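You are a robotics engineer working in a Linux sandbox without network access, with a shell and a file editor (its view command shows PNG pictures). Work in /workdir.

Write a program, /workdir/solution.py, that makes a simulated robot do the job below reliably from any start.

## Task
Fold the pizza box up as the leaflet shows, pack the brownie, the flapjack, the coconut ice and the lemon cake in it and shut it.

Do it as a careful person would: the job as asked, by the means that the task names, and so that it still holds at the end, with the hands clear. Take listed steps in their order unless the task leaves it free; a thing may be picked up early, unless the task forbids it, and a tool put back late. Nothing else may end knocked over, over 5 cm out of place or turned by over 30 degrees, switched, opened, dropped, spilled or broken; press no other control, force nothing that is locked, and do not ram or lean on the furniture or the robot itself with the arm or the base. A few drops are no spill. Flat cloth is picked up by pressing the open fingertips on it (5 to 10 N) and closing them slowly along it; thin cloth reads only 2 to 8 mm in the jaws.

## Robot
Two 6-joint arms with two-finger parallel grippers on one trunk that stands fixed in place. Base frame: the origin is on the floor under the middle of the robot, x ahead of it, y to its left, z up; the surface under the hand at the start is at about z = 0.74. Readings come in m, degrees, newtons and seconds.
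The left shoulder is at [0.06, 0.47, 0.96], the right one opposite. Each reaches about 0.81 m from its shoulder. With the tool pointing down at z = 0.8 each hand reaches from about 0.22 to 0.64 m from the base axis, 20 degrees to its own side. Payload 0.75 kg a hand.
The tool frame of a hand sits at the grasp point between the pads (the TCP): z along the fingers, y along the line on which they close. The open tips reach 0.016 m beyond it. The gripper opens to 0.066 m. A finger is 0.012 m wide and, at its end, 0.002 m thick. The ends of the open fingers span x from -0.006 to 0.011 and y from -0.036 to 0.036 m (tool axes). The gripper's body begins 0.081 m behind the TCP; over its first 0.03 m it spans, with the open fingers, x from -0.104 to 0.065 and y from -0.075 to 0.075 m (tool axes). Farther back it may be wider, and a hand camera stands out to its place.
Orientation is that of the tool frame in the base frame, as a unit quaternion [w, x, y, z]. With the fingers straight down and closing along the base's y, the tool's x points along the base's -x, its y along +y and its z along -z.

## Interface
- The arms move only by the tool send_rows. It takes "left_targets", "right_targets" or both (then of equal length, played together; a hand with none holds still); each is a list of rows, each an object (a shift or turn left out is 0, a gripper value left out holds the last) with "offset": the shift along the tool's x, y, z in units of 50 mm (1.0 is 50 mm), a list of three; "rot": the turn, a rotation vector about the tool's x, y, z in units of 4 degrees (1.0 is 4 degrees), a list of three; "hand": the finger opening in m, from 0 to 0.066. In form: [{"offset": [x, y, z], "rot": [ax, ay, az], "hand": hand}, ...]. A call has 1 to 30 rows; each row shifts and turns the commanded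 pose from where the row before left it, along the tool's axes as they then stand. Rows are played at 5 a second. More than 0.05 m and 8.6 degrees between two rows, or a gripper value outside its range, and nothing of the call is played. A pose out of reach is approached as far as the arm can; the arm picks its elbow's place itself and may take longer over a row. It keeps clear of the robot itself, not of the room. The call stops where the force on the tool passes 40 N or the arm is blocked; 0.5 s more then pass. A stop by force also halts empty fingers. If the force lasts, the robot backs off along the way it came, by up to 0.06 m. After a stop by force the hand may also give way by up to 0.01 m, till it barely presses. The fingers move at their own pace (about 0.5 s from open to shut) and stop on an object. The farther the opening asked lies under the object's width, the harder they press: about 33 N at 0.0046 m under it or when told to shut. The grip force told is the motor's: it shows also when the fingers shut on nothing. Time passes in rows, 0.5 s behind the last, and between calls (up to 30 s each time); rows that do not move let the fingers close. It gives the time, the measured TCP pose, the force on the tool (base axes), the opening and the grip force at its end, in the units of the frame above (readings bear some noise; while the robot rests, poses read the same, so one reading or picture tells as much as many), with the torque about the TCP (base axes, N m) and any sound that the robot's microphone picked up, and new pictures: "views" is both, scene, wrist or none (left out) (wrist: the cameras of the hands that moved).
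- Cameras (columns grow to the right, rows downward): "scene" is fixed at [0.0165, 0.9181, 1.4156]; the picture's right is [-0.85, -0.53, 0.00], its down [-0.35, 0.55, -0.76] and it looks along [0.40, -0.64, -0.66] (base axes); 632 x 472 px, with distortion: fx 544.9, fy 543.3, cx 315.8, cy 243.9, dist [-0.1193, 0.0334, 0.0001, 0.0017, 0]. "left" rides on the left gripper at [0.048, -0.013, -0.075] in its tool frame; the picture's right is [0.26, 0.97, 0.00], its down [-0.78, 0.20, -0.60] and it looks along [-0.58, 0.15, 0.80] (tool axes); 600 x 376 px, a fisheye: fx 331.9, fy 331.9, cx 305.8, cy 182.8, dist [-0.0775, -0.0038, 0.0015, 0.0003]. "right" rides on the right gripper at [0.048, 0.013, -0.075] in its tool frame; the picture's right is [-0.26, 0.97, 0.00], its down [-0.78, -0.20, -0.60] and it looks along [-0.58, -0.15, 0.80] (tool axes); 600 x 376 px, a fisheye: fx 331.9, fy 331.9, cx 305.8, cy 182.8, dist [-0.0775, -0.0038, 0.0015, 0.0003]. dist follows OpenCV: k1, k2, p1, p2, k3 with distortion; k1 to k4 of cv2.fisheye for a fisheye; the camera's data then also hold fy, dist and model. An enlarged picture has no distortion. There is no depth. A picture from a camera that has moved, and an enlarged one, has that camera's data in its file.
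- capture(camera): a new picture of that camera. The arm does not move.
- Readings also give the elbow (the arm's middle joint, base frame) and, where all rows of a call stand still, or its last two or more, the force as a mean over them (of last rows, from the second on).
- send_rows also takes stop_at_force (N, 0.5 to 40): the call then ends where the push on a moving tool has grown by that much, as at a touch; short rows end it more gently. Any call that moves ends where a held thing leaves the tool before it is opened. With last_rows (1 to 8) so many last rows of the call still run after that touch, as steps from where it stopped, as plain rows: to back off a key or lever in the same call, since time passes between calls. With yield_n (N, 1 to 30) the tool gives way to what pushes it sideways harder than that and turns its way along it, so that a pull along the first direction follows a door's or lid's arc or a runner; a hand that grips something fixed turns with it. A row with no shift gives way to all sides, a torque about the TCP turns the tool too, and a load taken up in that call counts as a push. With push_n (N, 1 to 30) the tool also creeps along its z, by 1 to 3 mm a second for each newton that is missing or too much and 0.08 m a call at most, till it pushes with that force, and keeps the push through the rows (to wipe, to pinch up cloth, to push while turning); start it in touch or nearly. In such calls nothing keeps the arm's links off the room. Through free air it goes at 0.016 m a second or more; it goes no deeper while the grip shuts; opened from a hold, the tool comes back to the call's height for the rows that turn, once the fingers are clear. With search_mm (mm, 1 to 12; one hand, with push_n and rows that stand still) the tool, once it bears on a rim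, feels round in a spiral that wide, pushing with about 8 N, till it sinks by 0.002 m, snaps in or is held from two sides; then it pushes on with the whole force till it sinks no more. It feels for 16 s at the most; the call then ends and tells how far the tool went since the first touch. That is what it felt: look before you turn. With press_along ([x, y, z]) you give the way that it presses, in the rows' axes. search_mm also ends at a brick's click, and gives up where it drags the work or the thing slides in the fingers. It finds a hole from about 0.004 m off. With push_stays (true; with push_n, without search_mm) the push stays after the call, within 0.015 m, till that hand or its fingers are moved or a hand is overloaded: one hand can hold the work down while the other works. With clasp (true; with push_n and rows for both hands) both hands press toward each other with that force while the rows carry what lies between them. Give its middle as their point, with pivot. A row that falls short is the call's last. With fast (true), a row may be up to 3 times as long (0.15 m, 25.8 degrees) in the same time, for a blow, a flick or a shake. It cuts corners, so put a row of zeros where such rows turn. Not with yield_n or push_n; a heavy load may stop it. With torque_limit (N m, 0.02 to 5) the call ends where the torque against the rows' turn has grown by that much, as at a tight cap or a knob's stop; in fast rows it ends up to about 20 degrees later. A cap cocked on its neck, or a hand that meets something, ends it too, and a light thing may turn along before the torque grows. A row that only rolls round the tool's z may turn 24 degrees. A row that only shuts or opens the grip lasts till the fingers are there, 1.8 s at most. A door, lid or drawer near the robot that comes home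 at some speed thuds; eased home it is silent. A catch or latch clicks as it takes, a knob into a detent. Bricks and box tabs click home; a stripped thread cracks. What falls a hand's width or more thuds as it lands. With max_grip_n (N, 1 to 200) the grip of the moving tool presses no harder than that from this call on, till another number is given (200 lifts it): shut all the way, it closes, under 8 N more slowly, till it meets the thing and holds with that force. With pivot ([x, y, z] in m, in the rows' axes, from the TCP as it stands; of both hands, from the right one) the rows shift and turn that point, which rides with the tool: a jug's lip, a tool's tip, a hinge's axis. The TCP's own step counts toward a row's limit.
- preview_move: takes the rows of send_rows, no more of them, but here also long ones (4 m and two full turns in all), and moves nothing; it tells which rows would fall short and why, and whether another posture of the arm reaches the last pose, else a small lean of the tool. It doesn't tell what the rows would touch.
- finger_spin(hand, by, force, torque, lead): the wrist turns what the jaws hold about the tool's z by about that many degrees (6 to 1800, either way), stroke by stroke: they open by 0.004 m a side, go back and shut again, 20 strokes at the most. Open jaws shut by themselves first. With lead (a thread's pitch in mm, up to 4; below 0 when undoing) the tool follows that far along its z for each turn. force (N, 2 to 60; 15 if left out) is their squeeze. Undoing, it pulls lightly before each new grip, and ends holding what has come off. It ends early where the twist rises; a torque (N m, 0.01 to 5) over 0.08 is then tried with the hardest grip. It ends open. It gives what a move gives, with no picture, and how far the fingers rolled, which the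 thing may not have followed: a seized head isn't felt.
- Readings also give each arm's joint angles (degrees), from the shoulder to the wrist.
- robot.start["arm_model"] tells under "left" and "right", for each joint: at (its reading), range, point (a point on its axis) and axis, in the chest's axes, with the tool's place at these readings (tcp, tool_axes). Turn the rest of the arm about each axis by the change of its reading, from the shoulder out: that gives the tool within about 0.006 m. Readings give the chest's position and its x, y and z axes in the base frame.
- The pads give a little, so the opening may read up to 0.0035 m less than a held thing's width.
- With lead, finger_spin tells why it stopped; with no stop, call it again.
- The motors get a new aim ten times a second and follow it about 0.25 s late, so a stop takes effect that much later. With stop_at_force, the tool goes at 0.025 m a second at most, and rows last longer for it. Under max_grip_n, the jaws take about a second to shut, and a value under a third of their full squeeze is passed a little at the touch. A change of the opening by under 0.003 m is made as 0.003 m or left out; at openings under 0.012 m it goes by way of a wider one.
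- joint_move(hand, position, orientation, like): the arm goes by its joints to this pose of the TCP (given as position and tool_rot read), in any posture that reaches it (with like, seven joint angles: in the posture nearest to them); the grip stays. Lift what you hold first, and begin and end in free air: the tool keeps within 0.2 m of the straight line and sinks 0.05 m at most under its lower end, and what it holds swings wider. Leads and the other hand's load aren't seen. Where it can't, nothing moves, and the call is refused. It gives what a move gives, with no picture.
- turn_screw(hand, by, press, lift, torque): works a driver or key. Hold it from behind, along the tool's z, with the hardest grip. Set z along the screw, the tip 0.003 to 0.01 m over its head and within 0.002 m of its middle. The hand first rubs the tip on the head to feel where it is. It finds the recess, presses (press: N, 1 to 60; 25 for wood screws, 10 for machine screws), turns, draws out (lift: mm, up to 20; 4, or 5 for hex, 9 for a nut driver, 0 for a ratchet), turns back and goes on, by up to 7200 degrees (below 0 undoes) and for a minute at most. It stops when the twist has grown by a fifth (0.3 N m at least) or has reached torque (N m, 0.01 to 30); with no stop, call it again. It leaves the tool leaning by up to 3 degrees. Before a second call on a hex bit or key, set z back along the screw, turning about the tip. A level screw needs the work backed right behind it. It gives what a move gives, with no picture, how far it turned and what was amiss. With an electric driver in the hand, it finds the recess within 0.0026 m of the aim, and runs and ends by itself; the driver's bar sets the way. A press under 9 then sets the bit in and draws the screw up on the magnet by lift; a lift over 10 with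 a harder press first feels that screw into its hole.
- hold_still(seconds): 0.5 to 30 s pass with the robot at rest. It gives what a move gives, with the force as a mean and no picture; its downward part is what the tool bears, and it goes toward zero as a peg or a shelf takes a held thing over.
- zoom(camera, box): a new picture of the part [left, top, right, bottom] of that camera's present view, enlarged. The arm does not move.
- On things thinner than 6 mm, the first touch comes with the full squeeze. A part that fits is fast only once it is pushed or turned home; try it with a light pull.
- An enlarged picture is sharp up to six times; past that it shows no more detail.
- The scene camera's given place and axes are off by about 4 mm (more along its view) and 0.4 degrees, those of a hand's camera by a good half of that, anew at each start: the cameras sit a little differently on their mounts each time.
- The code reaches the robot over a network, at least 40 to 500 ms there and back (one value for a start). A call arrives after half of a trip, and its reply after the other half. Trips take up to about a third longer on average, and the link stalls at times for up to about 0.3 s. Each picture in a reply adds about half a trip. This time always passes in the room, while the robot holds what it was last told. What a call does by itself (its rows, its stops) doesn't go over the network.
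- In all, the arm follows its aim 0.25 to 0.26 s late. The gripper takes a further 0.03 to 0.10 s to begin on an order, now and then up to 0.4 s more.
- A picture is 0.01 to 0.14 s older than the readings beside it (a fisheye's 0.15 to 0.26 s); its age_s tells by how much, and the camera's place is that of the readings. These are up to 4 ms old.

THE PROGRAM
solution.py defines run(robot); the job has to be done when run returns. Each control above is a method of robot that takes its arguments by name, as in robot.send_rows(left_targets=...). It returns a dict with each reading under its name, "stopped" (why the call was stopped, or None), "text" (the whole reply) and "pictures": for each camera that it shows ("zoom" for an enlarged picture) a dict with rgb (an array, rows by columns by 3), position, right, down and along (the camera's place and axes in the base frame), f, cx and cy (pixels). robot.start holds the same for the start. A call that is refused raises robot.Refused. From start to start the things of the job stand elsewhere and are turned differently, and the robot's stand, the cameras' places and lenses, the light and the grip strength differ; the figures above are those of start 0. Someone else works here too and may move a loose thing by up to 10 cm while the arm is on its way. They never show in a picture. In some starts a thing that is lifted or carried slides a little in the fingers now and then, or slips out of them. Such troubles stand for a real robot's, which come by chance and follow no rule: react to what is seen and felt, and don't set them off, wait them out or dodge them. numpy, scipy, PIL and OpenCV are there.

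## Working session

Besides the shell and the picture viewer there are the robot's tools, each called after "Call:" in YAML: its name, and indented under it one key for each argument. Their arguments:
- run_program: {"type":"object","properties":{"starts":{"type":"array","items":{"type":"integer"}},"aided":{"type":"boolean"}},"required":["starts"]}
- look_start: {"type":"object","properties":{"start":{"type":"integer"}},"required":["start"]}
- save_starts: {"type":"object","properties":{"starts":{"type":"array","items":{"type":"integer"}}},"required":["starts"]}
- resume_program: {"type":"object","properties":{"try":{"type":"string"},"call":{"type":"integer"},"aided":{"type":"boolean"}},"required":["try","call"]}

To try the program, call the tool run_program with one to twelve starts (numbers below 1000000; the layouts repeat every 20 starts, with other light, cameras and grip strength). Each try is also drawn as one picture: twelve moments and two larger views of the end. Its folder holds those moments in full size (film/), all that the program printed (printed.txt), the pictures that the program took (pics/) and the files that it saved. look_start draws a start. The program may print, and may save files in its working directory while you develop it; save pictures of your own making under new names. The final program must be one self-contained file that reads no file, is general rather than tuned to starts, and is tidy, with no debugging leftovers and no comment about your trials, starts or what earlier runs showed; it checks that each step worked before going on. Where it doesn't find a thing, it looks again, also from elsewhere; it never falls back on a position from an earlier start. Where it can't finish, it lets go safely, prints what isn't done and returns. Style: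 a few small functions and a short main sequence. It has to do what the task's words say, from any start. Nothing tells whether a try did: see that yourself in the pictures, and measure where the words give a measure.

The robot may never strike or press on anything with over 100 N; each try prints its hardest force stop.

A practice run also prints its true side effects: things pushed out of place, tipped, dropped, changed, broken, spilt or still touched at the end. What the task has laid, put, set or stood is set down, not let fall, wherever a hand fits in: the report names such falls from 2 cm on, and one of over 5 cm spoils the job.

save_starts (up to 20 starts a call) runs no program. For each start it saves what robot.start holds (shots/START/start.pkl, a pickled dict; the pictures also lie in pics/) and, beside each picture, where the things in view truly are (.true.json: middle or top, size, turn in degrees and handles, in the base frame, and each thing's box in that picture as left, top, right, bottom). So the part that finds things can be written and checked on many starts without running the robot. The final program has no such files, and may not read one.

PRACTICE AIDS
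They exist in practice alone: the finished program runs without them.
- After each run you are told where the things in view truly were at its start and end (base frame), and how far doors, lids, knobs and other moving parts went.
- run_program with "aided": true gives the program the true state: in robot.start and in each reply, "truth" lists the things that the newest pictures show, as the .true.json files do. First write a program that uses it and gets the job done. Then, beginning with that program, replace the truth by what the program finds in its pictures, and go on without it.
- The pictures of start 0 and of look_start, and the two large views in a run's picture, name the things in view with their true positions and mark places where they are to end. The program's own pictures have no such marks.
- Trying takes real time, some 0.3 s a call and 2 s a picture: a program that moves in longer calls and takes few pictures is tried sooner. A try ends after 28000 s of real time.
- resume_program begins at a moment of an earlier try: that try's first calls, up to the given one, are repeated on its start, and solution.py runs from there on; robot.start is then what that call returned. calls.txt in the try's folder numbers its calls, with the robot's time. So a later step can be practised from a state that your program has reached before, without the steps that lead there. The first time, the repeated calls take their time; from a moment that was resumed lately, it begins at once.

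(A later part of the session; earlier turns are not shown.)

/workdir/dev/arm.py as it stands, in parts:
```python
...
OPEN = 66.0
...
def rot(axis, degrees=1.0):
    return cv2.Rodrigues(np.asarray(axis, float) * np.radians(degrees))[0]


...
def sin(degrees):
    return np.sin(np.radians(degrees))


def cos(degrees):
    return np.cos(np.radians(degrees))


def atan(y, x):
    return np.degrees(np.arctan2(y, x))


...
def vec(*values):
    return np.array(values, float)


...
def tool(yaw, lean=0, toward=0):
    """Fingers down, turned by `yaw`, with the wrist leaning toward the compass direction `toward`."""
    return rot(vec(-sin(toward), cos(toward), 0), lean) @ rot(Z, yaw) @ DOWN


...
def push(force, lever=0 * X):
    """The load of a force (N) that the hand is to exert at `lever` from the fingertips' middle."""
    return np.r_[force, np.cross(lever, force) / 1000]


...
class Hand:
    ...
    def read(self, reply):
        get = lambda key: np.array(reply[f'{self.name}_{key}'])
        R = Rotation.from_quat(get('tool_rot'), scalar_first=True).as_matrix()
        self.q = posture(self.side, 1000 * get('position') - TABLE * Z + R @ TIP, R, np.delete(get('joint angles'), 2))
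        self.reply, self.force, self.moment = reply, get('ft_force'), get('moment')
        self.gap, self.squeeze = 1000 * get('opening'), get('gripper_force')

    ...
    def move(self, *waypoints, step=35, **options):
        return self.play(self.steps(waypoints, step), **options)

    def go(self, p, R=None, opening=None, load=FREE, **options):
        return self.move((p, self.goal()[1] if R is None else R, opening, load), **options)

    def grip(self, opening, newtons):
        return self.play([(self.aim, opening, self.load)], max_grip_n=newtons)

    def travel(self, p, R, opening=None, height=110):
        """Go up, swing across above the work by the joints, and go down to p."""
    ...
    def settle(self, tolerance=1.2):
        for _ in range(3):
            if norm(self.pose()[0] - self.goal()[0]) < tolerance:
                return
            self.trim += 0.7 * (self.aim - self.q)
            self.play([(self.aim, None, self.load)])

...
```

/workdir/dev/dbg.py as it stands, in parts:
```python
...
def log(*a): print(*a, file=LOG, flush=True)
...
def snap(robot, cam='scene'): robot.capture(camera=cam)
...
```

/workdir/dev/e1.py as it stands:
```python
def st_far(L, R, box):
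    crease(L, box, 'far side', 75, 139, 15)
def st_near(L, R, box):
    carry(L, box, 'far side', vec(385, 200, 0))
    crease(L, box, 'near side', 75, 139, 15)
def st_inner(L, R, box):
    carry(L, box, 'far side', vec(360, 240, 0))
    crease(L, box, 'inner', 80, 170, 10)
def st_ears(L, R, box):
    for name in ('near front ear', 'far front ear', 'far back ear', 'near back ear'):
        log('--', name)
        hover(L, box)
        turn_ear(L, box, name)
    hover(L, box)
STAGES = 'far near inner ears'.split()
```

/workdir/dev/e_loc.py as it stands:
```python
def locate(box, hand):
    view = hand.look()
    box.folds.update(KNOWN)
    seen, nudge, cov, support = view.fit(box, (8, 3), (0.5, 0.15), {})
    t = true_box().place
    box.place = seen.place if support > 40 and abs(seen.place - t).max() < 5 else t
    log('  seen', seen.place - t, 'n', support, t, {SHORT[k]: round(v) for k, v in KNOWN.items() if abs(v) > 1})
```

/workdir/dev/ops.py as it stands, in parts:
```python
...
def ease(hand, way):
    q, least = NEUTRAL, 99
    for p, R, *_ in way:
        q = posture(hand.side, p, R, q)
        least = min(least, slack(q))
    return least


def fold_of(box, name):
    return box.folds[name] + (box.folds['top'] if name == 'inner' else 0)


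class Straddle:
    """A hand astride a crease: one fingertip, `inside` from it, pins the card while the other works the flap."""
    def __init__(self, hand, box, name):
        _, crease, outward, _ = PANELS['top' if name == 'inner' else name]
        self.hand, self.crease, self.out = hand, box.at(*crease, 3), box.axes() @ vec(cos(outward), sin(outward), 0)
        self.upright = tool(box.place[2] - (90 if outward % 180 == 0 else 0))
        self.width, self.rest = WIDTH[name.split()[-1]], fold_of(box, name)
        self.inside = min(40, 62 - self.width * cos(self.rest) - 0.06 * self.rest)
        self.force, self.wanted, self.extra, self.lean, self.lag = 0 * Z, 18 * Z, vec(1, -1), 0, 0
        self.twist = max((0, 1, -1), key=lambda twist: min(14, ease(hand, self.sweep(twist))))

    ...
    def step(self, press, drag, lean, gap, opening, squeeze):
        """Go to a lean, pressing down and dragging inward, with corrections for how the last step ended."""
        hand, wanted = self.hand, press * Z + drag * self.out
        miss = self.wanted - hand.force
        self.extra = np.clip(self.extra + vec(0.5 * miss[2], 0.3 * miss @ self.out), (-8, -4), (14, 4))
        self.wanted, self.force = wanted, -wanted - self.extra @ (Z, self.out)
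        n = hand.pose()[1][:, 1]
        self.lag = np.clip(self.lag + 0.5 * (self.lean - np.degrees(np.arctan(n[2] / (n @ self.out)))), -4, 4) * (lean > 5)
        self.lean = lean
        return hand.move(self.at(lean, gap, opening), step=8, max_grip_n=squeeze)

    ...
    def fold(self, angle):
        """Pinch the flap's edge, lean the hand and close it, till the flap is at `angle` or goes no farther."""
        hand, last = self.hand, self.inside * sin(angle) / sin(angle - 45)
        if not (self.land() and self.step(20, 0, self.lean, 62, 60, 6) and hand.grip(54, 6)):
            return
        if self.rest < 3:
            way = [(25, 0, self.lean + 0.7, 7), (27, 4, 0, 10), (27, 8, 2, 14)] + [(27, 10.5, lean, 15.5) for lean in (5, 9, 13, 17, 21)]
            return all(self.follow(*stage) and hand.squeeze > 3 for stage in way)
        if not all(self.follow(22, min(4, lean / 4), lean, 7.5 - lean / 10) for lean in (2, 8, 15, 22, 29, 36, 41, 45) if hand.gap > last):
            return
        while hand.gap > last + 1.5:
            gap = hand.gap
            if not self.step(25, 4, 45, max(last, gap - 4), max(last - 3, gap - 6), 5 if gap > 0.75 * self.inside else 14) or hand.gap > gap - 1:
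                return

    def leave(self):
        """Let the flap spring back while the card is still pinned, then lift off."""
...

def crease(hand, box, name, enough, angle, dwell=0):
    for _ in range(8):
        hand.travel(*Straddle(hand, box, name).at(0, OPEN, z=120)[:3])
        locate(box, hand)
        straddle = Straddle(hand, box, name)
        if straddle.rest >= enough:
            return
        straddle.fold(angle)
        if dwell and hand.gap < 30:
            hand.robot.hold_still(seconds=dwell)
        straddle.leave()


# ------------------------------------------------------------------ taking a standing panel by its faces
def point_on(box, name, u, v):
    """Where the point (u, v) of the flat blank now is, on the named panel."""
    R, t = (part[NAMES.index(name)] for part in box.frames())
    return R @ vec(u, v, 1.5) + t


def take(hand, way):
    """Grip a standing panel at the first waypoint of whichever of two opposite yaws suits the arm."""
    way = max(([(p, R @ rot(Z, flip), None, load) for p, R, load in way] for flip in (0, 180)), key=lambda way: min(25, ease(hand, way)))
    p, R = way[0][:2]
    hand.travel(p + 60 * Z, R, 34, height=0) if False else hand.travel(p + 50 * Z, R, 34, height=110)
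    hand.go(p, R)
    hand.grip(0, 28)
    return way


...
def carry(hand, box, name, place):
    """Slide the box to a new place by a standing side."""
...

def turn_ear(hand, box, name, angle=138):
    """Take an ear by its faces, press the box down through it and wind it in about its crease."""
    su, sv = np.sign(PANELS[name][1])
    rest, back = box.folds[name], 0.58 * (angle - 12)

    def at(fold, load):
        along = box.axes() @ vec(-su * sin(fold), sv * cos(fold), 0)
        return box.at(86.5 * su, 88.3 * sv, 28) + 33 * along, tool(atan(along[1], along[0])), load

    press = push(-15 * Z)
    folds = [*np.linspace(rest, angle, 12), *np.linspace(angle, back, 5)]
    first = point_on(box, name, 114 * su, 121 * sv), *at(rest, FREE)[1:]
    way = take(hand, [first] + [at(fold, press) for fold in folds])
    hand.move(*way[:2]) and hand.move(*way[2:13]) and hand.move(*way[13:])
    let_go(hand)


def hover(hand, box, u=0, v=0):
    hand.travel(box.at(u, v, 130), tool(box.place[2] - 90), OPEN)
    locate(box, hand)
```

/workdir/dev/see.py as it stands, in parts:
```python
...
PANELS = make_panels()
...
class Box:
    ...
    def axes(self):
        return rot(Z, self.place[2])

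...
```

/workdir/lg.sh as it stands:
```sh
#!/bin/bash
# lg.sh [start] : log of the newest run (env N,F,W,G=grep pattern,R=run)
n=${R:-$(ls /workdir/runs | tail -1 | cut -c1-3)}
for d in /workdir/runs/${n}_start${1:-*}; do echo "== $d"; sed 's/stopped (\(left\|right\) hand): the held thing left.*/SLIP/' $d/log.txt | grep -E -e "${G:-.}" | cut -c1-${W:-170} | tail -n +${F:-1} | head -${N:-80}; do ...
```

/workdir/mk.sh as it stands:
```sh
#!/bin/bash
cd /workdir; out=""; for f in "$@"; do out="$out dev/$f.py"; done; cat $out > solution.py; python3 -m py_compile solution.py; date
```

```bash
cd /workdir
python3 - <<'E'
import re
s=open('dev/ops.py').read()
s=s.replace("""        self.force, self.wanted, self.extra, self.lean, self.lag = 0 * Z, 18 * Z, vec(1, -1), 0, 0""",
"""        self.force, self.wanted, self.extra, self.lean, self.lag = 0 * Z, 18 * Z, Z - self.out, 0, 0""")
s=s.replace("""        miss = self.wanted - hand.force
        self.extra = np.clip(self.extra + vec(0.5 * miss[2], 0.3 * miss @ self.out), (-8, -4), (14, 4))
        self.wanted, self.force = wanted, -wanted - self.extra @ (Z, self.out)
""","""        self.extra = np.clip(self.extra + (0.4, 0.4, 0.5) * (self.wanted - hand.force), (-7, -7, -8), (7, 7, 14))
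        self.wanted, self.force = wanted, -wanted - self.extra
""")
s=s.replace("""        if self.rest < 3:
            way = [(25, 0, self.lean + 0.7, 7), (27, 4, 0, 10), (27, 8, 2, 14)] + [(27, 10.5, lean, 15.5) for lean in (5, 9, 13, 17, 21)]
""","""        if self.rest < 3:
            way = [(25, 0, self.lean + 0.7, 7), (27, 3, 0, 10), (28, 7, 2, 14)]
            way += [(28, 9.5 - max(0, lean - 21) / 4, lean, 15.5 - max(0, lean - 21) / 4) for lean in (5, 9, 13, 17, 21, 26, 31, 36, 41)]
""")
s=s.replace("""    return box.folds[name] + (box.folds['top'] if name == 'inner' else 0)""",
"""    return box.folds[name] + {'inner': box.folds['top'], 'front': 5}.get(name, 0)""")
i=s.index('def crease(');j=s.index('# ------------------------------------------------------------------ taking')
s=s[:i]+'''def crease(hand, box, name, enough, angle, dwell=0, place=None):
    for _ in range(9):
        if place is not None and np.any(abs(box.place - place) > (25, 35, 14)):
            hover(hand, box)
            carry(hand, box, 'far side', place)
        hand.travel(*Straddle(hand, box, name).at(0, OPEN, z=120)[:3])
        locate(box, hand)
        straddle = Straddle(hand, box, name)
        if straddle.rest >= enough:
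            return
        straddle.fold(angle)
        if dwell and (hand.gap < 30 or name == 'front' and straddle.rest > 30):
            hand.robot.hold_still(seconds=dwell)
        straddle.leave()


'''+s[j:]
s=s.replace("    hand.travel(p + 60 * Z, R, 34, height=0) if False else hand.travel(p + 50 * Z, R, 34, height=110)\n","    hand.travel(p + 50 * Z, R, 34)\n")
i=s.index('def turn_ear(');j=s.index('def hover(')
s=s[:i]+'''def best_way(hand, way):
    """The waypoints as given or with the hand turned half round, whichever suits the arm."""
    return max(([(p, R @ rot(Z, flip), *rest) for p, R, *rest in way] for flip in (0, 180)), key=lambda way: min(25, ease(hand, way)))


def turn_ear(hand, box, name, angle, dwell=0):
    """Pin the card with one fingertip where the ear is to go and draw the ear up to it with the other."""
    su, sv = np.sign(PANELS[name][1])
    rest, along = box.folds[name], lambda fold: box.axes() @ vec(-su * sin(fold), sv * cos(fold), 0)
    anchor = box.at(86.5 * su, 88.3 * sv, 3) + 46 * along(angle)

    def at(fold, gap, press, z=0):
        out = along(fold + 0.18 * (angle - fold) - 90)
        n = out * cos(4) + Z * sin(4)
        return (anchor + n * gap / 2 + z * Z, rot(np.cross(out, Z), 4) @ tool(atan(out[1], out[0]) - 90), gap,
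                push(-press * Z, -n * gap / 2))

    gap = lambda fold: min(OPEN, 62 * sin(angle - fold) + 1)
    back = 0.58 * (angle - 12)
    way = [at(rest, OPEN, 0, 110), at(rest, OPEN, 0, 62), at(rest, OPEN, 0, 6), at(rest, OPEN, 0), at(rest, OPEN, 18)]
    way += [at(fold, gap(fold), 18) for fold in np.linspace(rest, angle, 9)[1:]]
    way += [at(fold, gap(fold) + 6, 16) for fold in np.linspace(angle, back, 4)[1:]] + [at(back, OPEN, 16), at(back, OPEN, 0), at(back, OPEN, 0, 70)]
    way = best_way(hand, way)
    hand.travel(*way[0][:3])
    hand.move(way[1])
    hand.settle(2.5)
    hand.move(*way[2:5], step=20)
    for part in (way[5:7], way[7:9], way[9:11], way[11:13]):
        hand.move(*part, step=8, max_grip_n=9)
    hand.grip(0, 9)
    if dwell:
        hand.robot.hold_still(seconds=dwell)
    hand.move(*way[13:17], step=8, max_grip_n=200)
    hand.move(*way[17:])


def roll_over(hand, box):
    """With the front wall half up, push the inner wall down over the ears and squeeze the two walls together."""
    R = tool(box.place[2])
    at = lambda inner, z, gap, press=0: (box.at(0, inner - gap / 2, z), R, gap, push(-press * Z))
    start = (point_on(box, 'inner', 0, -189) - box.at(0, 0)) @ box.axes()
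    log('start', start)
    way = [at(start[1] - 4, 115, 52), at(start[1] - 4, start[2] + 8, 52), at(start[1] + 6, start[2] - 6, 50, 1), at(-74, 56, 48, 4),
           at(-62, 46, 44, 7), at(-60, 36, 40, 8), at(-62, 26, 34, 8), at(-68, 18, 26, 6), at(-76, 14, 18, 4), at(-82, 12, 11, 4)]
    way = best_way(hand, way)
    hand.travel(*way[0][:3])
    hand.move(way[1])
    hand.settle(2)
    for k, w in enumerate(way[2:]):
        hand.move(w, step=8, max_grip_n=25)
        if k % 2: snap(hand.robot)
    hand.grip(0, 33)
    snap(hand.robot)
    hand.grip(30, 200)
    hand.go(box.at(0, -88, 110))


'''+s[j:]
open('dev/ops.py','w').write(s)
open('dev/e1.py','w').write('''def st_far(L, R, box):
    crease(L, box, 'far side', 75, 139, 15)
def st_near(L, R, box):
    carry(L, box, 'far side', vec(385, 200, 0))
    crease(L, box, 'near side', 75, 139, 15)
def st_inner(L, R, box):
    crease(L, box, 'inner', 80, 170, 10, vec(360, 250, 0))
def st_ears(L, R, box):
    hover(L, box)
    carry(L, box, 'far side', vec(370, 220, 0))
    for name in ('near front ear', 'far front ear', 'far back ear', 'near back ear'):
        log('--', name)
        for _ in range(4):
            hover(L, box)
            if box.folds[name] > 74: break
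            turn_ear(L, box, name, min(150, box.folds[name] + 84))
def st_front(L, R, box):
    crease(L, box, 'front', 49, 95, 15, vec(360, 220, 0))
def st_roll(L, R, box):
    hover(L, box, 0, -60)
    snap(L.robot)
    roll_over(L, box)
    hover(L, box, 0, -60)
def st_wings(L, R, box):
    crease(L, box, 'far wing', 84, 168, 10, vec(360, 130, 0))
    crease(L, box, 'near wing', 84, 168, 10, vec(400, 130, 0))
def st_flap(L, R, box):
    crease(L, box, 'flap', 55, 115, 0, vec(400, 100, 0))
STAGES = 'far near inner ears front roll wings flap'.split()
''')
E
echo "036 near inner ears front" > dev/resume.txt; ./mk.sh arm see cal ops dbg e_loc e1 e_run
```

```text
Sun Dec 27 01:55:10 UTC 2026
```

Call:
resume_program:
  try: "036_start18"
  call: 204
  aided: true

```text
start 18: the program ran to its end; ended at 1125 s after 512 calls; force stops 5, the hardest at 42 N; side effects: none; picture: runs/037_start18/film.png
truly, at the start (base frame, m): pizza box middle [0.392, 0.191, 0.741], turned 3.0 degrees; brownie middle [0.499, -0.299, 0.759], turned -117.0 degrees; pizza box inside top [0.392, 0.192, 0.743], turned 3.0 degrees; flapjack middle [0.537, -0.222, 0.759], turned -115.0 degrees; coconut ice middle [0.409, -0.255, 0.759], turned -113.0 degrees; lemon cake middle [0.448, -0.178, 0.759], turned -116.0 degrees; pizza box left front ear middle [0.285, 0.068, 0.741], turned to -0.0 degrees (shut 90.0, open 0.0); square cake slab middle [0.473, -0.238, 0.744], turned -116.0 degrees; pizza box front wall middle [0.397, 0.074, 0.741], turned to -0.0 degrees (shut 90.0, open 0.0); pizza box wall top middle [0.398, 0.045, 0.741], turned to -0.0 degrees (shut 90.0, open 0.0); pizza box left side middle [0.28, 0.186, 0.741], turned to 0.0 degrees (shut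 90.0, open 0.0); pizza box inner wall middle [0.399, 0.016, 0.741], turned to 0.0 degrees (shut 90.0, open 0.0); pizza box right front ear middle [0.509, 0.078, 0.741], turned to -0.0 degrees (shut 90.0, open 0.0); pizza box left back ear middle [0.275, 0.302, 0.741], turned to 0.0 degrees (shut 90.0, open 0.0); pizza box right side middle [0.504, 0.196, 0.741], turned to 0.0 degrees (shut 90.0, open 0.0); pizza box back wall middle [0.386, 0.308, 0.741], turned to -0.0 degrees (shut 90.0, open 0.0)
truly, at the end (base frame, m): pizza box middle [0.362, 0.207, 0.742], turned 2.0 degrees; brownie middle [0.499, -0.299, 0.759], turned -117.0 degrees; pizza box inside top [0.362, 0.209, 0.743], turned 2.0 degrees; flapjack middle [0.537, -0.222, 0.759], turned -115.0 degrees; coconut ice middle [0.409, -0.255, 0.759], turned -113.0 degrees; lemon cake middle [0.448, -0.178, 0.759], turned -116.0 degrees; pizza box inner wall middle [0.366, 0.05, 0.765], turned to 72.1 degrees (shut 90.0, open 0.0); pizza box right front ear middle [0.427, 0.114, 0.771], turned to 77.3 degrees (shut 90.0, open 0.0); pizza box front wall middle [0.365, 0.09, 0.742], turned to 0.1 degrees (shut 90.0, open 0.0); pizza box left front ear middle [0.299, 0.11, 0.773], turned to 75.5 degrees (shut 90.0, open 0.0); pizza box wall top middle [0.366, 0.061, 0.742], turned to -0.9 degrees (shut 90.0, open 0.0); pizza box right side middle [0.452, 0.21, 0.767], turned to 81.9 degrees (shut 90.0, open 0.0); pizza box left side middle [0.269, 0.205, 0.766], turned to 75.6 degrees (shut 90.0, open 0.0); pizza box right back ear middle [0.422, 0.304, 0.771], turned to 76.1 degrees (shut 90.0, open 0.0); pizza box left back ear middle [0.294, 0.3, 0.773], turned to 77.4 degrees (shut 90.0, open 0.0); pizza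 box back wall middle [0.359, 0.324, 0.742], turned to -0.0 degrees (shut 90.0, open 0.0)
truly, parts that move: pizza box left front ear turns from 90 (shut) to 0 (open) degrees: -0 at the start, -1.4 to 142.8 on the way, 75.5 at the end; pizza box front wall turns from 90 (shut) to 0 (open) degrees: -0 at the start, -1.3 to 1.1 on the way, 0.1 at the end; pizza box wall top turns from 90 (shut) to 0 (open) degrees: -0 at the start, -2.6 to 13.8 on the way, -0.9 at the end; pizza box left side turns from 90 (shut) to 0 (open) degrees: 0 at the start, 0 to 135 on the way, 75.6 at the end; pizza box inner wall turns from 90 (shut) to 0 (open) degrees: 0 at the start, -0.1 to 151.7 on the way, 72.1 at the end; pizza box right front ear turns from 90 (shut) to 0 (open) degrees: -0 at the start, -5.9 to 143.4 on the way, 77.3 at the end; pizza box left back ear turns from 90 (shut) to 0 (open) degrees: 0 at the start, -1.4 to 145.1 on the way, 77.4 at the end; pizza box right side turns from 90 (shut) to 0 (open) degrees: 0 at the start, 0 to 137.4 on the way, 81.9 at the end
```

```bash
cd /workdir; R=037 N=400 G='seen|---|STOP|CKPT|^--|TROUBLE' ./lg.sh
```

```text
== /workdir/runs/037_start18
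--- inner
  seen [3.5 1.5 0.1] n 87 [406. 182. -13.] {'nf': -1, 'NS': 80, 'nb': -1, 'FS': 81}
  seen [1.2 0.6 0.6] n 74 [363. 248.  -1.] {'nf': -1, 'NS': 80, 'nb': -1, 'FS': 82}
  seen [ 2.   0.9 -0.2] n 70 [369. 254.  -3.] {'nf': -1, 'T': 1, 'NS': 80, 'I': 14, 'nb': -1, 'FS': 82}
  STOP stopped in row 1 (left hand): the held thing left the tool; the commanded pose is now the  ['-1,0,4', '1,-0,-0']
  seen [ 2.2 -0.1 -0.3] n 69 [369. 260.  -3.] {'nf': -1, 'NS': 80, 'I': 41, 'nb': -1, 'FS': 82}
  seen [1.9 1.5 0. ] n 82 [369. 262.  -3.] {'nf': -1, 'T': 1, 'NS': 80, 'I': 90, 'nb': -1, 'FS': 82}
CKPT inner 279
--- ears
  seen [ 3.1 -0.4 -0.6] n 72 [369. 262.  -3.] {'nf': -1, 'T': 1, 'NS': 80, 'I': 90, 'nb': -1, 'FS': 82}
-- near front ear
  seen [ 3.8 -0.6 -0.2] n 73 [372. 221.  -1.] {'nf': -1, 'T': 1, 'NS': 80, 'I': 90, 'nb': -1, 'FS': 82}
  seen [ 62.  -15.7 -41.7] n 5 [319. 246.  41.] {'nf': 1, 'NS': 82, 'I': 90, 'nb': 25, 'FS': 80}
  seen [3.5 1.2 0.3] n 101 [320. 249.  40.] {'nf': 44, 'T': -2, 'NS': 82, 'I': 72, 'nb': 24, 'FS': 80}
  seen [ 3.7  1.3 -0.2] n 92 [317. 249.  40.] {'nf': 67, 'T': -1, 'NS': 81, 'I': 72, 'nb': 26, 'FS': 80}
-- far front ear
  seen [ 4.1  0.9 -0.3] n 92 [317. 247.  39.] {'nf': 77, 'T': -1, 'NS': 75, 'I': 72, 'nb': 28, 'FS': 80}
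  seen [ 3.9  0.9 -0.8] n 82 [319. 249.  39.] {'nf': 77, 'T': -1, 'NS': 75, 'I': 72, 'ff': 41, 'nb': 26, 'FS': 81}
  seen [ 4.2  1.1 -0.6] n 80 [320. 259.  36.] {'nf': 77, 'T': -1, 'NS': 75, 'I': 72, 'ff': 62, 'nb': 22, 'FS': 80}
  seen [ 3.7  0.6 -0. ] n 82 [324. 272.  33.] {'nf': 77, 'T': -1, 'NS': 75, 'I': 73, 'ff': 72, 'nb': 21, 'FS': 75}
-- far back ear
  seen [ 4.   0.9 -0.1] n 84 [329. 284.  30.] {'nf': 77, 'T': -1, 'NS': 75, 'I': 73, 'ff': 79, 'nb': 21, 'FS': 73}
  seen [ 3.5  0.6 -0. ] n 88 [330. 285.  30.] {'nf': 77, 'T': -1, 'NS': 75, 'I': 73, 'ff': 79, 'nb': 21, 'FS': 82, 'fb': 40, 'fw': 1}
  STOP stopped in row 2 (left hand): the force on the tool passed its limit at 42 N (the readings ['-2,-1,7', '1,0,-1']
  seen [ 3.8  1.4 -0.8] n 89 [337. 280.  30.] {'nf': 76, 'NS': 75, 'I': 73, 'ff': 78, 'nb': 21, 'FS': 82, 'fb': 67, 'fw': 1}
  STOP stopped in row 2 (left hand): the force on the tool passed its limit at 40 N (the readings ['-2,-1,3', '1,0,1']
  seen [3.3 1.4 0.1] n 91 [352. 277.  30.] {'nf': 76, 'NS': 75, 'I': 73, 'ff': 78, 'nb': 21, 'FS': 72, 'fb': 77, 'fw': 1}
-- near back ear
  seen [ 3.9  0.9 -0. ] n 87 [352. 277.  30.] {'nf': 76, 'NS': 75, 'I': 73, 'ff': 78, 'nb': 21, 'FS': 72, 'fb': 77, 'fw': 1}
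  STOP stopped in row 2 (left hand): the force on the tool passed its limit at 40 N (the readings ['-2,1,7', '1,0,0']
  seen [ 3.4  0.1 -0.4] n 88 [361. 266.  32.] {'nf': 76, 'NS': 80, 'I': 74, 'ff': 78, 'nb': 51, 'FS': 72, 'fb': 77, 'fw': 1}
  STOP stopped in row 2 (left hand): the force on the tool passed its limit at 40 N (the readings ['-1,2,7', '0,0,-1']
  seen [ 4.1  1.2 -0. ] n 85 [363. 250.  32.] {'nf': 76, 'NS': 80, 'I': 74, 'ff': 78, 'nb': 70, 'FS': 72, 'fb': 77, 'fw': 1}
  seen [ 4.3  0.2 -0.8] n 83 [361. 247.  33.] {'nf': 76, 'NS': 76, 'I': 74, 'ff': 78, 'nb': 78, 'FS': 72, 'fb': 77, 'fw': 1}
CKPT ears 494
--- front
  seen [ 4.3  0.4 -0.7] n 85 [361. 247.  33.] {'nf': 76, 'NS': 76, 'I': 74, 'ff': 78, 'nb': 78, 'FS': 72, 'fb': 77, 'fw': 1}
  seen [0.7 0.2 0. ] n 102 [369. 220.   1.] {'nf': 76, 'NS': 76, 'I': 74, 'ff': 78, 'nb': 78, 'FS': 82, 'fb': 77, 'fw': 1}
  seen [2.  0.2 0.5] n 101 [368. 213.   1.] {'nf': 76, 'NS': 76, 'I': 72, 'ff': 78, 'nb': 78, 'FS': 82, 'fb': 76, 'fw': 1}
  seen [ 1.3 -0.3  0.5] n 101 [367. 206.   2.] {'nf': 76, 'NS': 76, 'I': 72, 'ff': 78, 'nb': 78, 'FS': 82, 'fb': 76, 'fw': 1}
  seen [ 1.9 -0.4  0.3] n 111 [366. 200.   3.] {'nf': 76, 'NS': 76, 'I': 72, 'ff': 78, 'nb': 78, 'FS': 82, 'fb': 76, 'fw': 1}
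  seen [ 2.2 -0.5 -0.2] n 103 [365. 194.   4.] {'nf': 76, 'NS': 76, 'I': 72, 'ff': 78, 'nb': 78, 'FS': 82, 'fb': 76, 'fw': 1}
  seen [ 1.4 -0.1  0.7] n 106 [365. 188.   4.] {'nf': 76, 'NS': 76, 'I': 72, 'ff': 77, 'nb': 78, 'FS': 82, 'fb': 76, 'fw': 1}
  seen [ 1.5 -0.3  0.6] n 106 [364. 182.   5.] {'nf': 76, 'NS': 76, 'I': 72, 'ff': 77, 'nb': 78, 'FS': 82, 'fb': 76, 'fw': 1}
  seen [ 3.9 -0.3 -0.6] n 73 [364. 174.   6.] {'nf': 76, 'NS': 76, 'I': 72, 'ff': 77, 'nb': 78, 'FS': 82, 'fb': 76, 'fw': 1}
  seen [ 1.9 -0.3  0.5] n 95 [363. 219.   0.] {'nf': 76, 'NS': 76, 'I': 72, 'ff': 77, 'nb': 78, 'FS': 82, 'fb': 76, 'fw': 1}
  seen [ 2.1 -0.6 -0. ] n 103 [363. 213.   1.] {'nf': 76, 'T': -1, 'NS': 76, 'I': 72, 'ff': 77, 'nb': 78, 'FS': 82, 'fb': 76, 'fw': 1}
CKPT front 716
```

View /workdir/runs/037_start18/film.png

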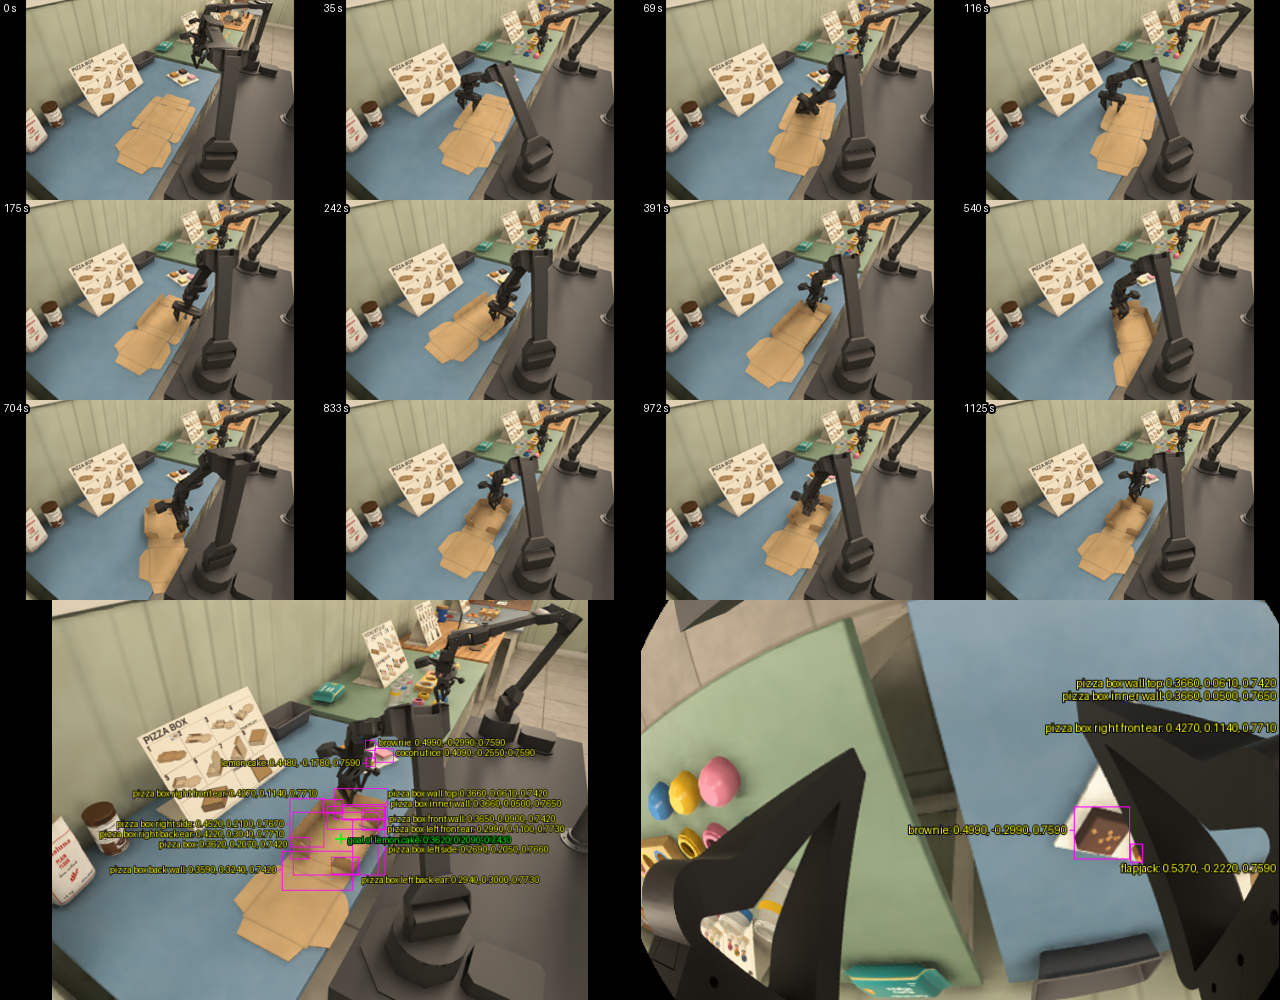

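```bash
cd /workdir; awk '/--- inner/{f=1} /--- ears/{f=0} f' runs/037_start18/log.txt | cut -c1-130 | sed -n '14,75p'
```

```text
l#219 @363,80,9 e-0,2,0 F-3,3,1 M-1,6 a1,2 g65.8/0 
l#220 @363,80,1 e-0,0,3 F-5,10,22 M-45,2 a-5,4 g64.0/0 
l#221 @363,80,1 e-0,1,2 F0,2,23 M-65,-2 a-6,9 g64.8/0 
l#222 @363,80,1 e-1,1,2 F1,-2,15 M-54,-2 a-5,8 g65.5/0 
l#223 @363,80,1 e-1,1,2 F1,-4,17 M30,0 a-5,8 g65.5/0 
l#224 @363,82,2 e-1,0,2 F2,-2,17 M65,9 a-8,8 g63.0/7 
l#225 @363,82,2 e-1,0,2 F2,-2,18 M62,7 a-8,8 g62.6/7 
l#226 @363,82,2 e-1,0,2 F2,-0,23 M90,14 a-7,7 g62.6/7 
l#227 @363,82,3 e-1,1,2 F-2,-8,25 M76,24 a-2,-0 g62.6/10 T=2 
l#228 @363,82,4 e-1,2,1 F-3,-9,24 M65,12 a9,-8 g62.3/13 I=2 [366,250,-2] 
l#229 @363,82,6 e-2,4,0 F-1,-14,28 M84,20 a21,-14 g62.3/15 T=4 [368,251,-3] 
l#230 @363,82,8 e-2,5,0 F-1,-11,32 M90,23 a22,-13 g61.9/15 T=6 I=6 [369,252,-3] 
l#231 @363,83,11 e-2,5,0 F0,-10,30 M81,27 a24,-16 g61.6/14 T=9 I=9 [370,252,-3] 
l#232 @363,84,13 e-3,5,0 F0,-11,29 M73,29 a28,-23 g60.9/14 T=11 I=12 
l#233 @363,85,15 e-3,5,0 F-0,-9,31 M72,35 a30,-26 g60.5/14 T=13 I=15 
l#234 @363,86,17 e-3,4,0 F2,-8,29 M58,30 a28,-29 g59.2/12 I=20 
l#235 @363,88,19 e-3,3,1 F2,-9,27 M36,18 a28,-37 g57.7/11 I=26 
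l#236 @363,90,21 e-4,1,1 F4,-10,26 M23,3 a27,-43 g54.9/7 I=31 
l#237 @363,93,22 e-4,-2,1 F4,-11,27 M12,7 a25,-40 g51.4/9 T=10 I=38 [370,253,-3] 
l#238 @363,80,4 e-0,-1,2 F-2,3,22 M74,8 a-6,1 g66.1/0 T=2 I=14 [369,254,-3] 
l#239 @363,80,74 e-1,1,-1 F0,1,-1 M-3,-1 a1,3 g66.1/0 
l#240 @363,80,123 e-1,1,-0 F-1,1,-1 M-2,-4 a-0,0 g66.1/0 
  seen [ 2.   0.9 -0.2] n 70 [369. 254.  -3.] {'nf': -1, 'T': 1, 'NS': 80, 'I': 14, 'nb': -1, 'FS': 82}
l#243 @362,87,24 e-1,0,1 F1,-1,0 M1,0 a0,3 g66.1/0 
l#244 @362,87,2 e-1,2,1 F1,2,20 M82,10 a1,1 g66.1/0 
l#245 @362,89,2 e-1,2,1 F-0,1,22 M86,13 a0,5 g61.6/7 
l#246 @362,89,2 e-1,2,1 F-0,0,23 M83,10 a-1,5 g61.6/7 
l#247 @362,90,4 e-1,2,2 F2,-4,16 M53,14 a-1,1 g61.2/6 I=18 
l#248 @362,90,7 e-2,1,1 F-2,-3,19 M62,17 a8,-7 g60.5/3 T=4 I=22 
l#249 @362,91,11 e-3,2,1 F-2,-7,20 M49,19 a14,-14 g59.2/6 T=8 I=29 
l#250 @362,93,14 e-3,2,1 F0,-6,22 M40,25 a18,-21 g57.4/5 T=11 I=36 
l#251 @362,96,17 e-4,2,1 F1,-6,26 M45,26 a20,-28 g55.6/4 I=45 
l#252 @362,99,20 e-4,2,1 F1,-2,28 M41,4 a23,-34 g53.6/2 I=56 
l#253 @362,101,21 e-4,2,1 F-0,-4,28 M23,9 a19,-31 g50.0/3 T=4 I=71 
  STOP stopped in row 1 (left hand): the held thing left the tool; the commanded pose is now the  ['-1,0,4', '1,-0,-0']
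l#255 @359,105,22 e0,-1,1 F1,-0,0 M11,15 a-1,1 g46.5/2 T=7 I=79 [369,254,-3 tilt1] 
l#256 @362,87,4 e-1,-0,2 F-5,4,23 M82,13 a-6,5 g66.1/0 T=1 I=41 [369,259,-3] 
l#257 @362,87,74 e1,0,-2 F0,0,-2 M-5,0 a-0,-1 g66.1/0 [369,260,-3] 
l#258 @362,87,123 e1,2,-2 F-1,-0,-2 M-2,1 a2,-0 g66.1/0 
  seen [ 2.2 -0.1 -0.3] n 69 [369. 260.  -3.] {'nf': -1, 'NS': 80, 'I': 41, 'nb': -1, 'FS': 82}
l#261 @362,103,47 e1,-0,-1 F1,-1,1 M-2,1 a-1,1 g66.1/0 
l#262 @362,103,2 e1,2,1 F1,0,20 M87,11 a1,3 g66.1/0 
l#263 @362,105,2 e2,3,1 F1,2,24 M79,-2 a-3,4 g59.8/3 
l#264 @362,105,2 e1,3,2 F0,3,24 M91,14 a-5,6 g58.4/4 I=43 [369,259,-3] 
l#265 @362,107,4 e1,3,1 F1,-2,16 M59,11 a2,0 g53.6/1 T=3 I=51 
l#266 @363,110,7 e0,3,1 F-1,-6,17 M44,16 a12,-12 g47.3/0 T=6 I=62 
l#267 @363,114,9 e-0,3,0 F0,-8,19 M39,11 a20,-19 g40.9/0 T=9 I=74 [369,260,-3] 
l#268 @363,118,11 e-1,3,0 F0,-6,23 M41,14 a25,-31 g36.4/0 T=11 I=84 
l#269 @363,121,12 e-1,3,0 F3,-8,21 M20,5 a27,-36 g31.1/0 I=97 
l#270 @363,124,12 e-0,4,-0 F2,-4,28 M15,11 a26,-36 g24.1/0 I=112 
l#271 @364,128,11 e0,3,-0 F1,-5,30 M-7,20 a18,-24 g16.4/0 T=5 I=136 
l#272 @364,131,9 e0,1,0 F-0,-3,22 M-14,4 a13,-20 g10.1/0 I=150 
l#273 @364,134,5 e-0,-2,3 F2,-9,26 M-47,58 a7,-19 g9.8/13 
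l#275 @362,103,4 e2,1,2 F-2,5,22 M78,10 a-6,4 g66.1/0 T=2 I=90 [369,262,-3] 
l#276 @362,103,74 e1,-0,-3 F-0,0,-2 M-5,-1 a4,-1 g66.1/0 
l#277 @362,103,123 e0,1,-1 F0,-0,-2 M-5,-2 a-1,1 g66.1/0 
  seen [1.9 1.5 0. ] n 82 [369. 262.  -3.] {'nf': -1, 'T': 1, 'NS': 80, 'I': 90, 'nb': -1, 'FS': 82}
CKPT inner 279
```

```bash
cd /workdir; awk '/-- near front ear/{f=1} f' runs/037_start18/log.txt | cut -c1-130 | sed -n '1,48p'; echo ...; awk '/-- far back ear/{f=1} f' runs/037_start18/log.txt | cut -c1-130 | sed -n '17,36p'; echo ...;  awk '/--- front/{f=1} f' runs/037_start18/log.txt | cut -c1-130 | sed -n '12,32p'
```

```text
-- near front ear
l#291 @370,220,130 e1,1,1 F2,-2,0 M2,0 a1,-2 g66.1/0 
  seen [ 3.8 -0.6 -0.2] n 73 [372. 221.  -1.] {'nf': -1, 'T': 1, 'NS': 80, 'I': 90, 'nb': -1, 'FS': 82}
l#294 @301,120,115 e-3,2,-1 F-1,2,0 M0,0 a2,0 g66.1/0 
l#295 @301,120,67 e-3,1,-1 F1,-1,2 M3,0 a1,1 g66.1/0 
l#296 @301,120,67 e-4,2,-3 F-2,1,0 M2,-3 a4,4 g66.1/0 
l#297 @301,120,67 e-4,2,-3 F-1,2,1 M6,-1 a5,5 g66.1/0 
l#298 @301,120,67 e-1,-1,-1 F-2,3,0 M-4,-1 a1,0 g66.1/0 
l#299 @301,120,5 e2,-4,2 F0,-0,21 M33,-62 a-2,-2 g65.8/0 
l#300 @309,113,5 e2,-4,2 F-2,2,17 M24,-57 a-5,-3 g58.1/4 NS=95 [364,224,4] 
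l#301 @319,112,4 e-1,-6,2 F-4,1,17 M50,-64 a-1,-6 g54.9/8 [340,232,20 tilt1] 
l#302 @328,117,4 e-2,-8,2 F-1,-5,14 M56,-32 a-2,-14 g51.8/8 nb=16 [314,238,35 tilt1] 
l#303 @333,127,3 e5,-3,3 F3,-5,9 M65,-25 a1,-17 g47.6/8 nb=41 B=-3 [302,249,47 tilt1] 
l#304 @333,127,3 e4,-2,3 F2,-5,10 M58,0 a2,-13 g42.7/8 [303,252,48 tilt1] 
l#305 @311,103,5 e13,10,2 F-2,10,20 M68,-39 a2,3 g66.1/0 NS=82 nb=25 B=-1 [319,249,42] 
l#306 @311,103,75 e6,-3,5 F1,0,-2 M-2,0 a-6,-6 g66.1/0 [319,246,41] 
l#307 @376,220,130 e0,1,1 F4,-2,-1 M3,0 a2,1 g66.1/0 
  seen [ 62.  -15.7 -41.7] n 5 [319. 246.  41.] {'nf': 1, 'NS': 82, 'I': 90, 'nb': 25, 'FS': 80}
l#310 @331,122,115 e-0,0,-0 F-3,2,1 M5,0 a0,1 g66.1/0 
l#311 @331,122,67 e-2,-0,-0 F0,-0,2 M5,2 a-1,2 g66.1/0 
l#312 @331,122,5 e-1,-0,1 F0,2,30 M97,-48 a-2,2 g66.1/0 
l#313 @341,123,5 e-0,-1,2 F-3,4,25 M77,-11 a1,-0 g57.7/0 nf=10 T=-0 NS=85 I=88 nb=23 
l#314 @349,129,4 e0,-1,2 F2,-2,16 M42,7 a2,-5 g44.1/0 nf=32 NS=88 I=85 
l#315 @352,139,4 e1,1,1 F-0,-2,15 M18,18 a3,-5 g23.4/0 nf=60 
l#316 @349,150,3 e1,2,2 F3,-2,12 M2,5 a2,-3 g2.8/9 nf=87 
l#317 @349,150,3 e1,2,2 F2,-3,13 M3,8 a2,-3 g2.8/9 
l#318 @349,117,5 e-2,6,1 F-7,10,27 M96,13 a9,9 g66.1/1 nf=44 NS=83 I=69 nb=25 [318,250,41] 
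l#319 @349,117,75 e0,-1,-1 F-0,0,-2 M-5,-2 a0,1 g65.5/0 I=72 [320,249,40] 
l#320 @319,246,130 e-1,-1,-0 F2,-2,-0 M-2,2 a-0,-2 g65.5/0 
  seen [3.5 1.2 0.3] n 101 [320. 249.  40.] {'nf': 44, 'T': -2, 'NS': 82, 'I': 72, 'nb': 24, 'FS': 80}
l#323 @329,139,115 e1,-0,-0 F-2,3,0 M0,-4 a0,2 g65.5/0 
l#324 @329,139,67 e-0,-1,1 F1,-0,1 M4,1 a-1,2 g65.5/0 
l#325 @329,139,5 e-1,1,1 F1,2,24 M91,4 a-2,0 g65.8/1 
l#326 @337,147,5 e-0,0,1 F-0,-2,19 M58,22 a-0,0 g56.7/0 nf=55 
l#327 @339,156,4 e-0,1,1 F0,-0,14 M32,26 a2,-3 g42.3/0 nf=77 [320,248,41] 
l#328 @334,166,4 e0,2,1 F2,0,16 M13,13 a1,-4 g24.8/0 nf=100 
l#329 @325,172,3 e0,2,1 F-1,1,17 M-17,7 a-2,-1 g2.1/25 nf=125 
l#330 @325,172,3 e0,2,1 F2,-1,14 M11,-4 a-1,-2 g2.4/9 
l#331 @340,143,5 e-3,2,1 F-7,6,25 M80,36 a4,4 g66.1/1 nf=67 [317,249,40] 
l#332 @340,143,75 e-1,-1,-1 F-1,-0,-1 M-9,1 a-1,0 g65.5/0 nb=26 
l#333 @323,250,130 e1,-0,-0 F2,-2,0 M1,-3 a0,0 g65.5/0 
  seen [ 3.7  1.3 -0.2] n 92 [317. 249.  40.] {'nf': 67, 'T': -1, 'NS': 81, 'I': 72, 'nb': 26, 'FS': 80}
l#336 @320,144,115 e1,-0,-1 F-1,2,1 M2,5 a-2,0 g65.5/0 
l#337 @320,144,67 e1,-2,-0 F-0,0,1 M-3,0 a-2,1 g65.5/0 
l#338 @320,144,5 e0,-1,1 F-2,2,28 M93,54 a-1,-0 g65.8/0 
l#339 @324,154,5 e1,-1,2 F1,-2,15 M35,34 a-0,-5 g57.0/0 nf=73 
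l#340 @322,164,4 e0,-0,1 F-0,1,16 M11,33 a2,-4 g42.3/1 nf=96 NS=80 
l#341 @314,171,4 e-0,1,1 F-1,0,16 M1,23 a2,-2 g23.1/1 nf=121 NS=77 nb=29 
...
l#420 @333,285,130 e0,0,-1 F-2,2,1 M1,-3 a0,1 g66.1/0 
  seen [ 3.5  0.6 -0. ] n 88 [330. 285.  30.] {'nf': 77, 'T': -1, 'NS': 75, 'I': 73, 'ff': 79, 'nb': 21, 'FS': 82, 'fb': 40, 'fw':
l#423 @347,397,115 e1,-1,-1 F2,-1,0 M-1,-1 a-2,-3 g66.1/0 
l#424 @347,397,67 e1,-1,-1 F0,-0,1 M0,2 a-1,1 g66.1/0 
l#425 @347,397,5 e0,-0,0 F-4,-3,30 M-99,30 a1,-2 g66.1/0 
l#426 @338,391,5 e1,-0,0 F-1,2,24 M-67,-7 a2,-0 g55.6/0 fb=52 
l#427 @334,383,4 e0,0,0 F-6,4,28 M-58,-14 a1,1 g42.7/0 fb=74 
l#428 @336,372,4 e-0,-0,0 F-6,3,28 M-29,-11 a2,1 g24.1/0 fb=99 
l#429 @344,364,3 e-1,-0,0 F-9,2,30 M-16,1 a1,3 g2.4/8 fb=126 
l#430 @344,364,3 e-1,-0,0 F-8,2,30 M-21,4 a2,4 g2.4/8 
  STOP stopped in row 2 (left hand): the force on the tool passed its limit at 42 N (the readings ['-2,-1,7', '1,0,-1']
l#432 @341,365,4 e-0,-0,-0 F-2,0,4 M-2,-5 a-0,-0 g8.8/0 fb=119 [331,284,30] 
l#433 @335,396,75 e-1,-1,-1 F-1,-1,-1 M2,-3 a-2,1 g66.1/0 fb=67 [337,280,30] 
l#434 @333,286,130 e-1,-0,-1 F-1,2,-0 M1,-4 a1,-1 g66.1/0 
  seen [ 3.8  1.4 -0.8] n 89 [337. 280.  30.] {'nf': 76, 'NS': 75, 'I': 73, 'ff': 78, 'nb': 21, 'FS': 82, 'fb': 67, 'fw': 1}
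l#437 @361,385,115 e-0,-1,0 F1,-1,0 M0,8 a1,-1 g66.1/0 
l#438 @361,385,67 e-1,-0,1 F1,-0,1 M0,4 a1,-2 g66.1/0 
l#439 @361,385,5 e-1,2,1 F-1,-2,25 M-84,-19 a3,1 g65.8/0 
l#440 @355,377,5 e-2,2,1 F-0,1,25 M-68,-39 a5,3 g57.4/0 fb=74 [337,281,30] 
l#441 @355,367,4 e-2,2,0 F-4,2,23 M-34,-36 a4,3 g41.6/0 FS=77 fb=98 
...
l#506 @360,100,123 e-2,0,-1 F-2,2,-0 M2,-7 a1,3 g65.8/0 
  seen [0.7 0.2 0. ] n 102 [369. 220.   1.] {'nf': 76, 'NS': 76, 'I': 74, 'ff': 78, 'nb': 78, 'FS': 82, 'fb': 77, 'fw': 1}
l#509 @372,101,16 e-1,1,0 F-2,3,1 M-2,3 a2,2 g65.5/0 T=-2 I=66 [369,218,1] 
l#510 @372,101,2 e-0,-1,3 F-4,6,21 M-56,7 a-4,2 g64.4/0 [369,212,1] 
l#511 @372,101,2 e-1,-1,3 F-0,2,21 M-66,-3 a-6,6 g65.1/0 
l#512 @372,101,3 e-1,-1,2 F2,-1,17 M-44,-9 a-8,8 g65.5/0 
l#513 @372,101,3 e-1,-0,2 F1,-4,15 M22,8 a-7,6 g65.5/0 
l#514 @372,103,3 e-1,-2,2 F3,-1,16 M25,8 a-7,6 g64.0/4 T=-0 I=68 
l#515 @372,103,3 e-1,1,2 F0,1,17 M8,-2 a-6,5 g58.1/5 I=72 
l#516 @372,105,4 e-1,1,1 F2,-3,21 M62,16 a-1,-1 g52.8/0 
l#517 @372,108,7 e-2,0,1 F1,-6,21 M46,11 a12,-11 g48.6/0 
l#518 @372,110,9 e-3,1,0 F0,-8,21 M33,16 a19,-20 g43.7/0 
l#519 @372,114,11 e-3,1,0 F-0,-7,23 M27,15 a25,-27 g38.1/0 
l#520 @372,118,13 e-3,1,0 F2,-5,23 M14,13 a23,-33 g32.5/0 
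l#521 @371,121,13 e-3,2,-0 F2,-6,28 M3,15 a26,-34 g25.2/0 
l#522 @371,125,11 e-2,2,-0 F2,-3,28 M1,20 a21,-28 g17.8/0 
l#523 @371,128,9 e-2,2,-1 F2,-3,24 M-18,33 a18,-25 g10.5/0 
l#524 @371,131,5 e-2,2,-0 F2,-8,23 M-32,35 a18,-22 g1.0/0 
l#526 @372,101,4 e-0,1,2 F-4,5,23 M70,13 a-3,4 g66.1/0 I=69 [368,213,1] 
l#527 @372,101,74 e0,-0,-1 F0,1,-2 M-3,-4 a1,0 g66.1/0 I=72 
l#528 @372,101,123 e1,1,-2 F-1,1,-1 M-2,-1 a1,-0 g66.1/0 
```

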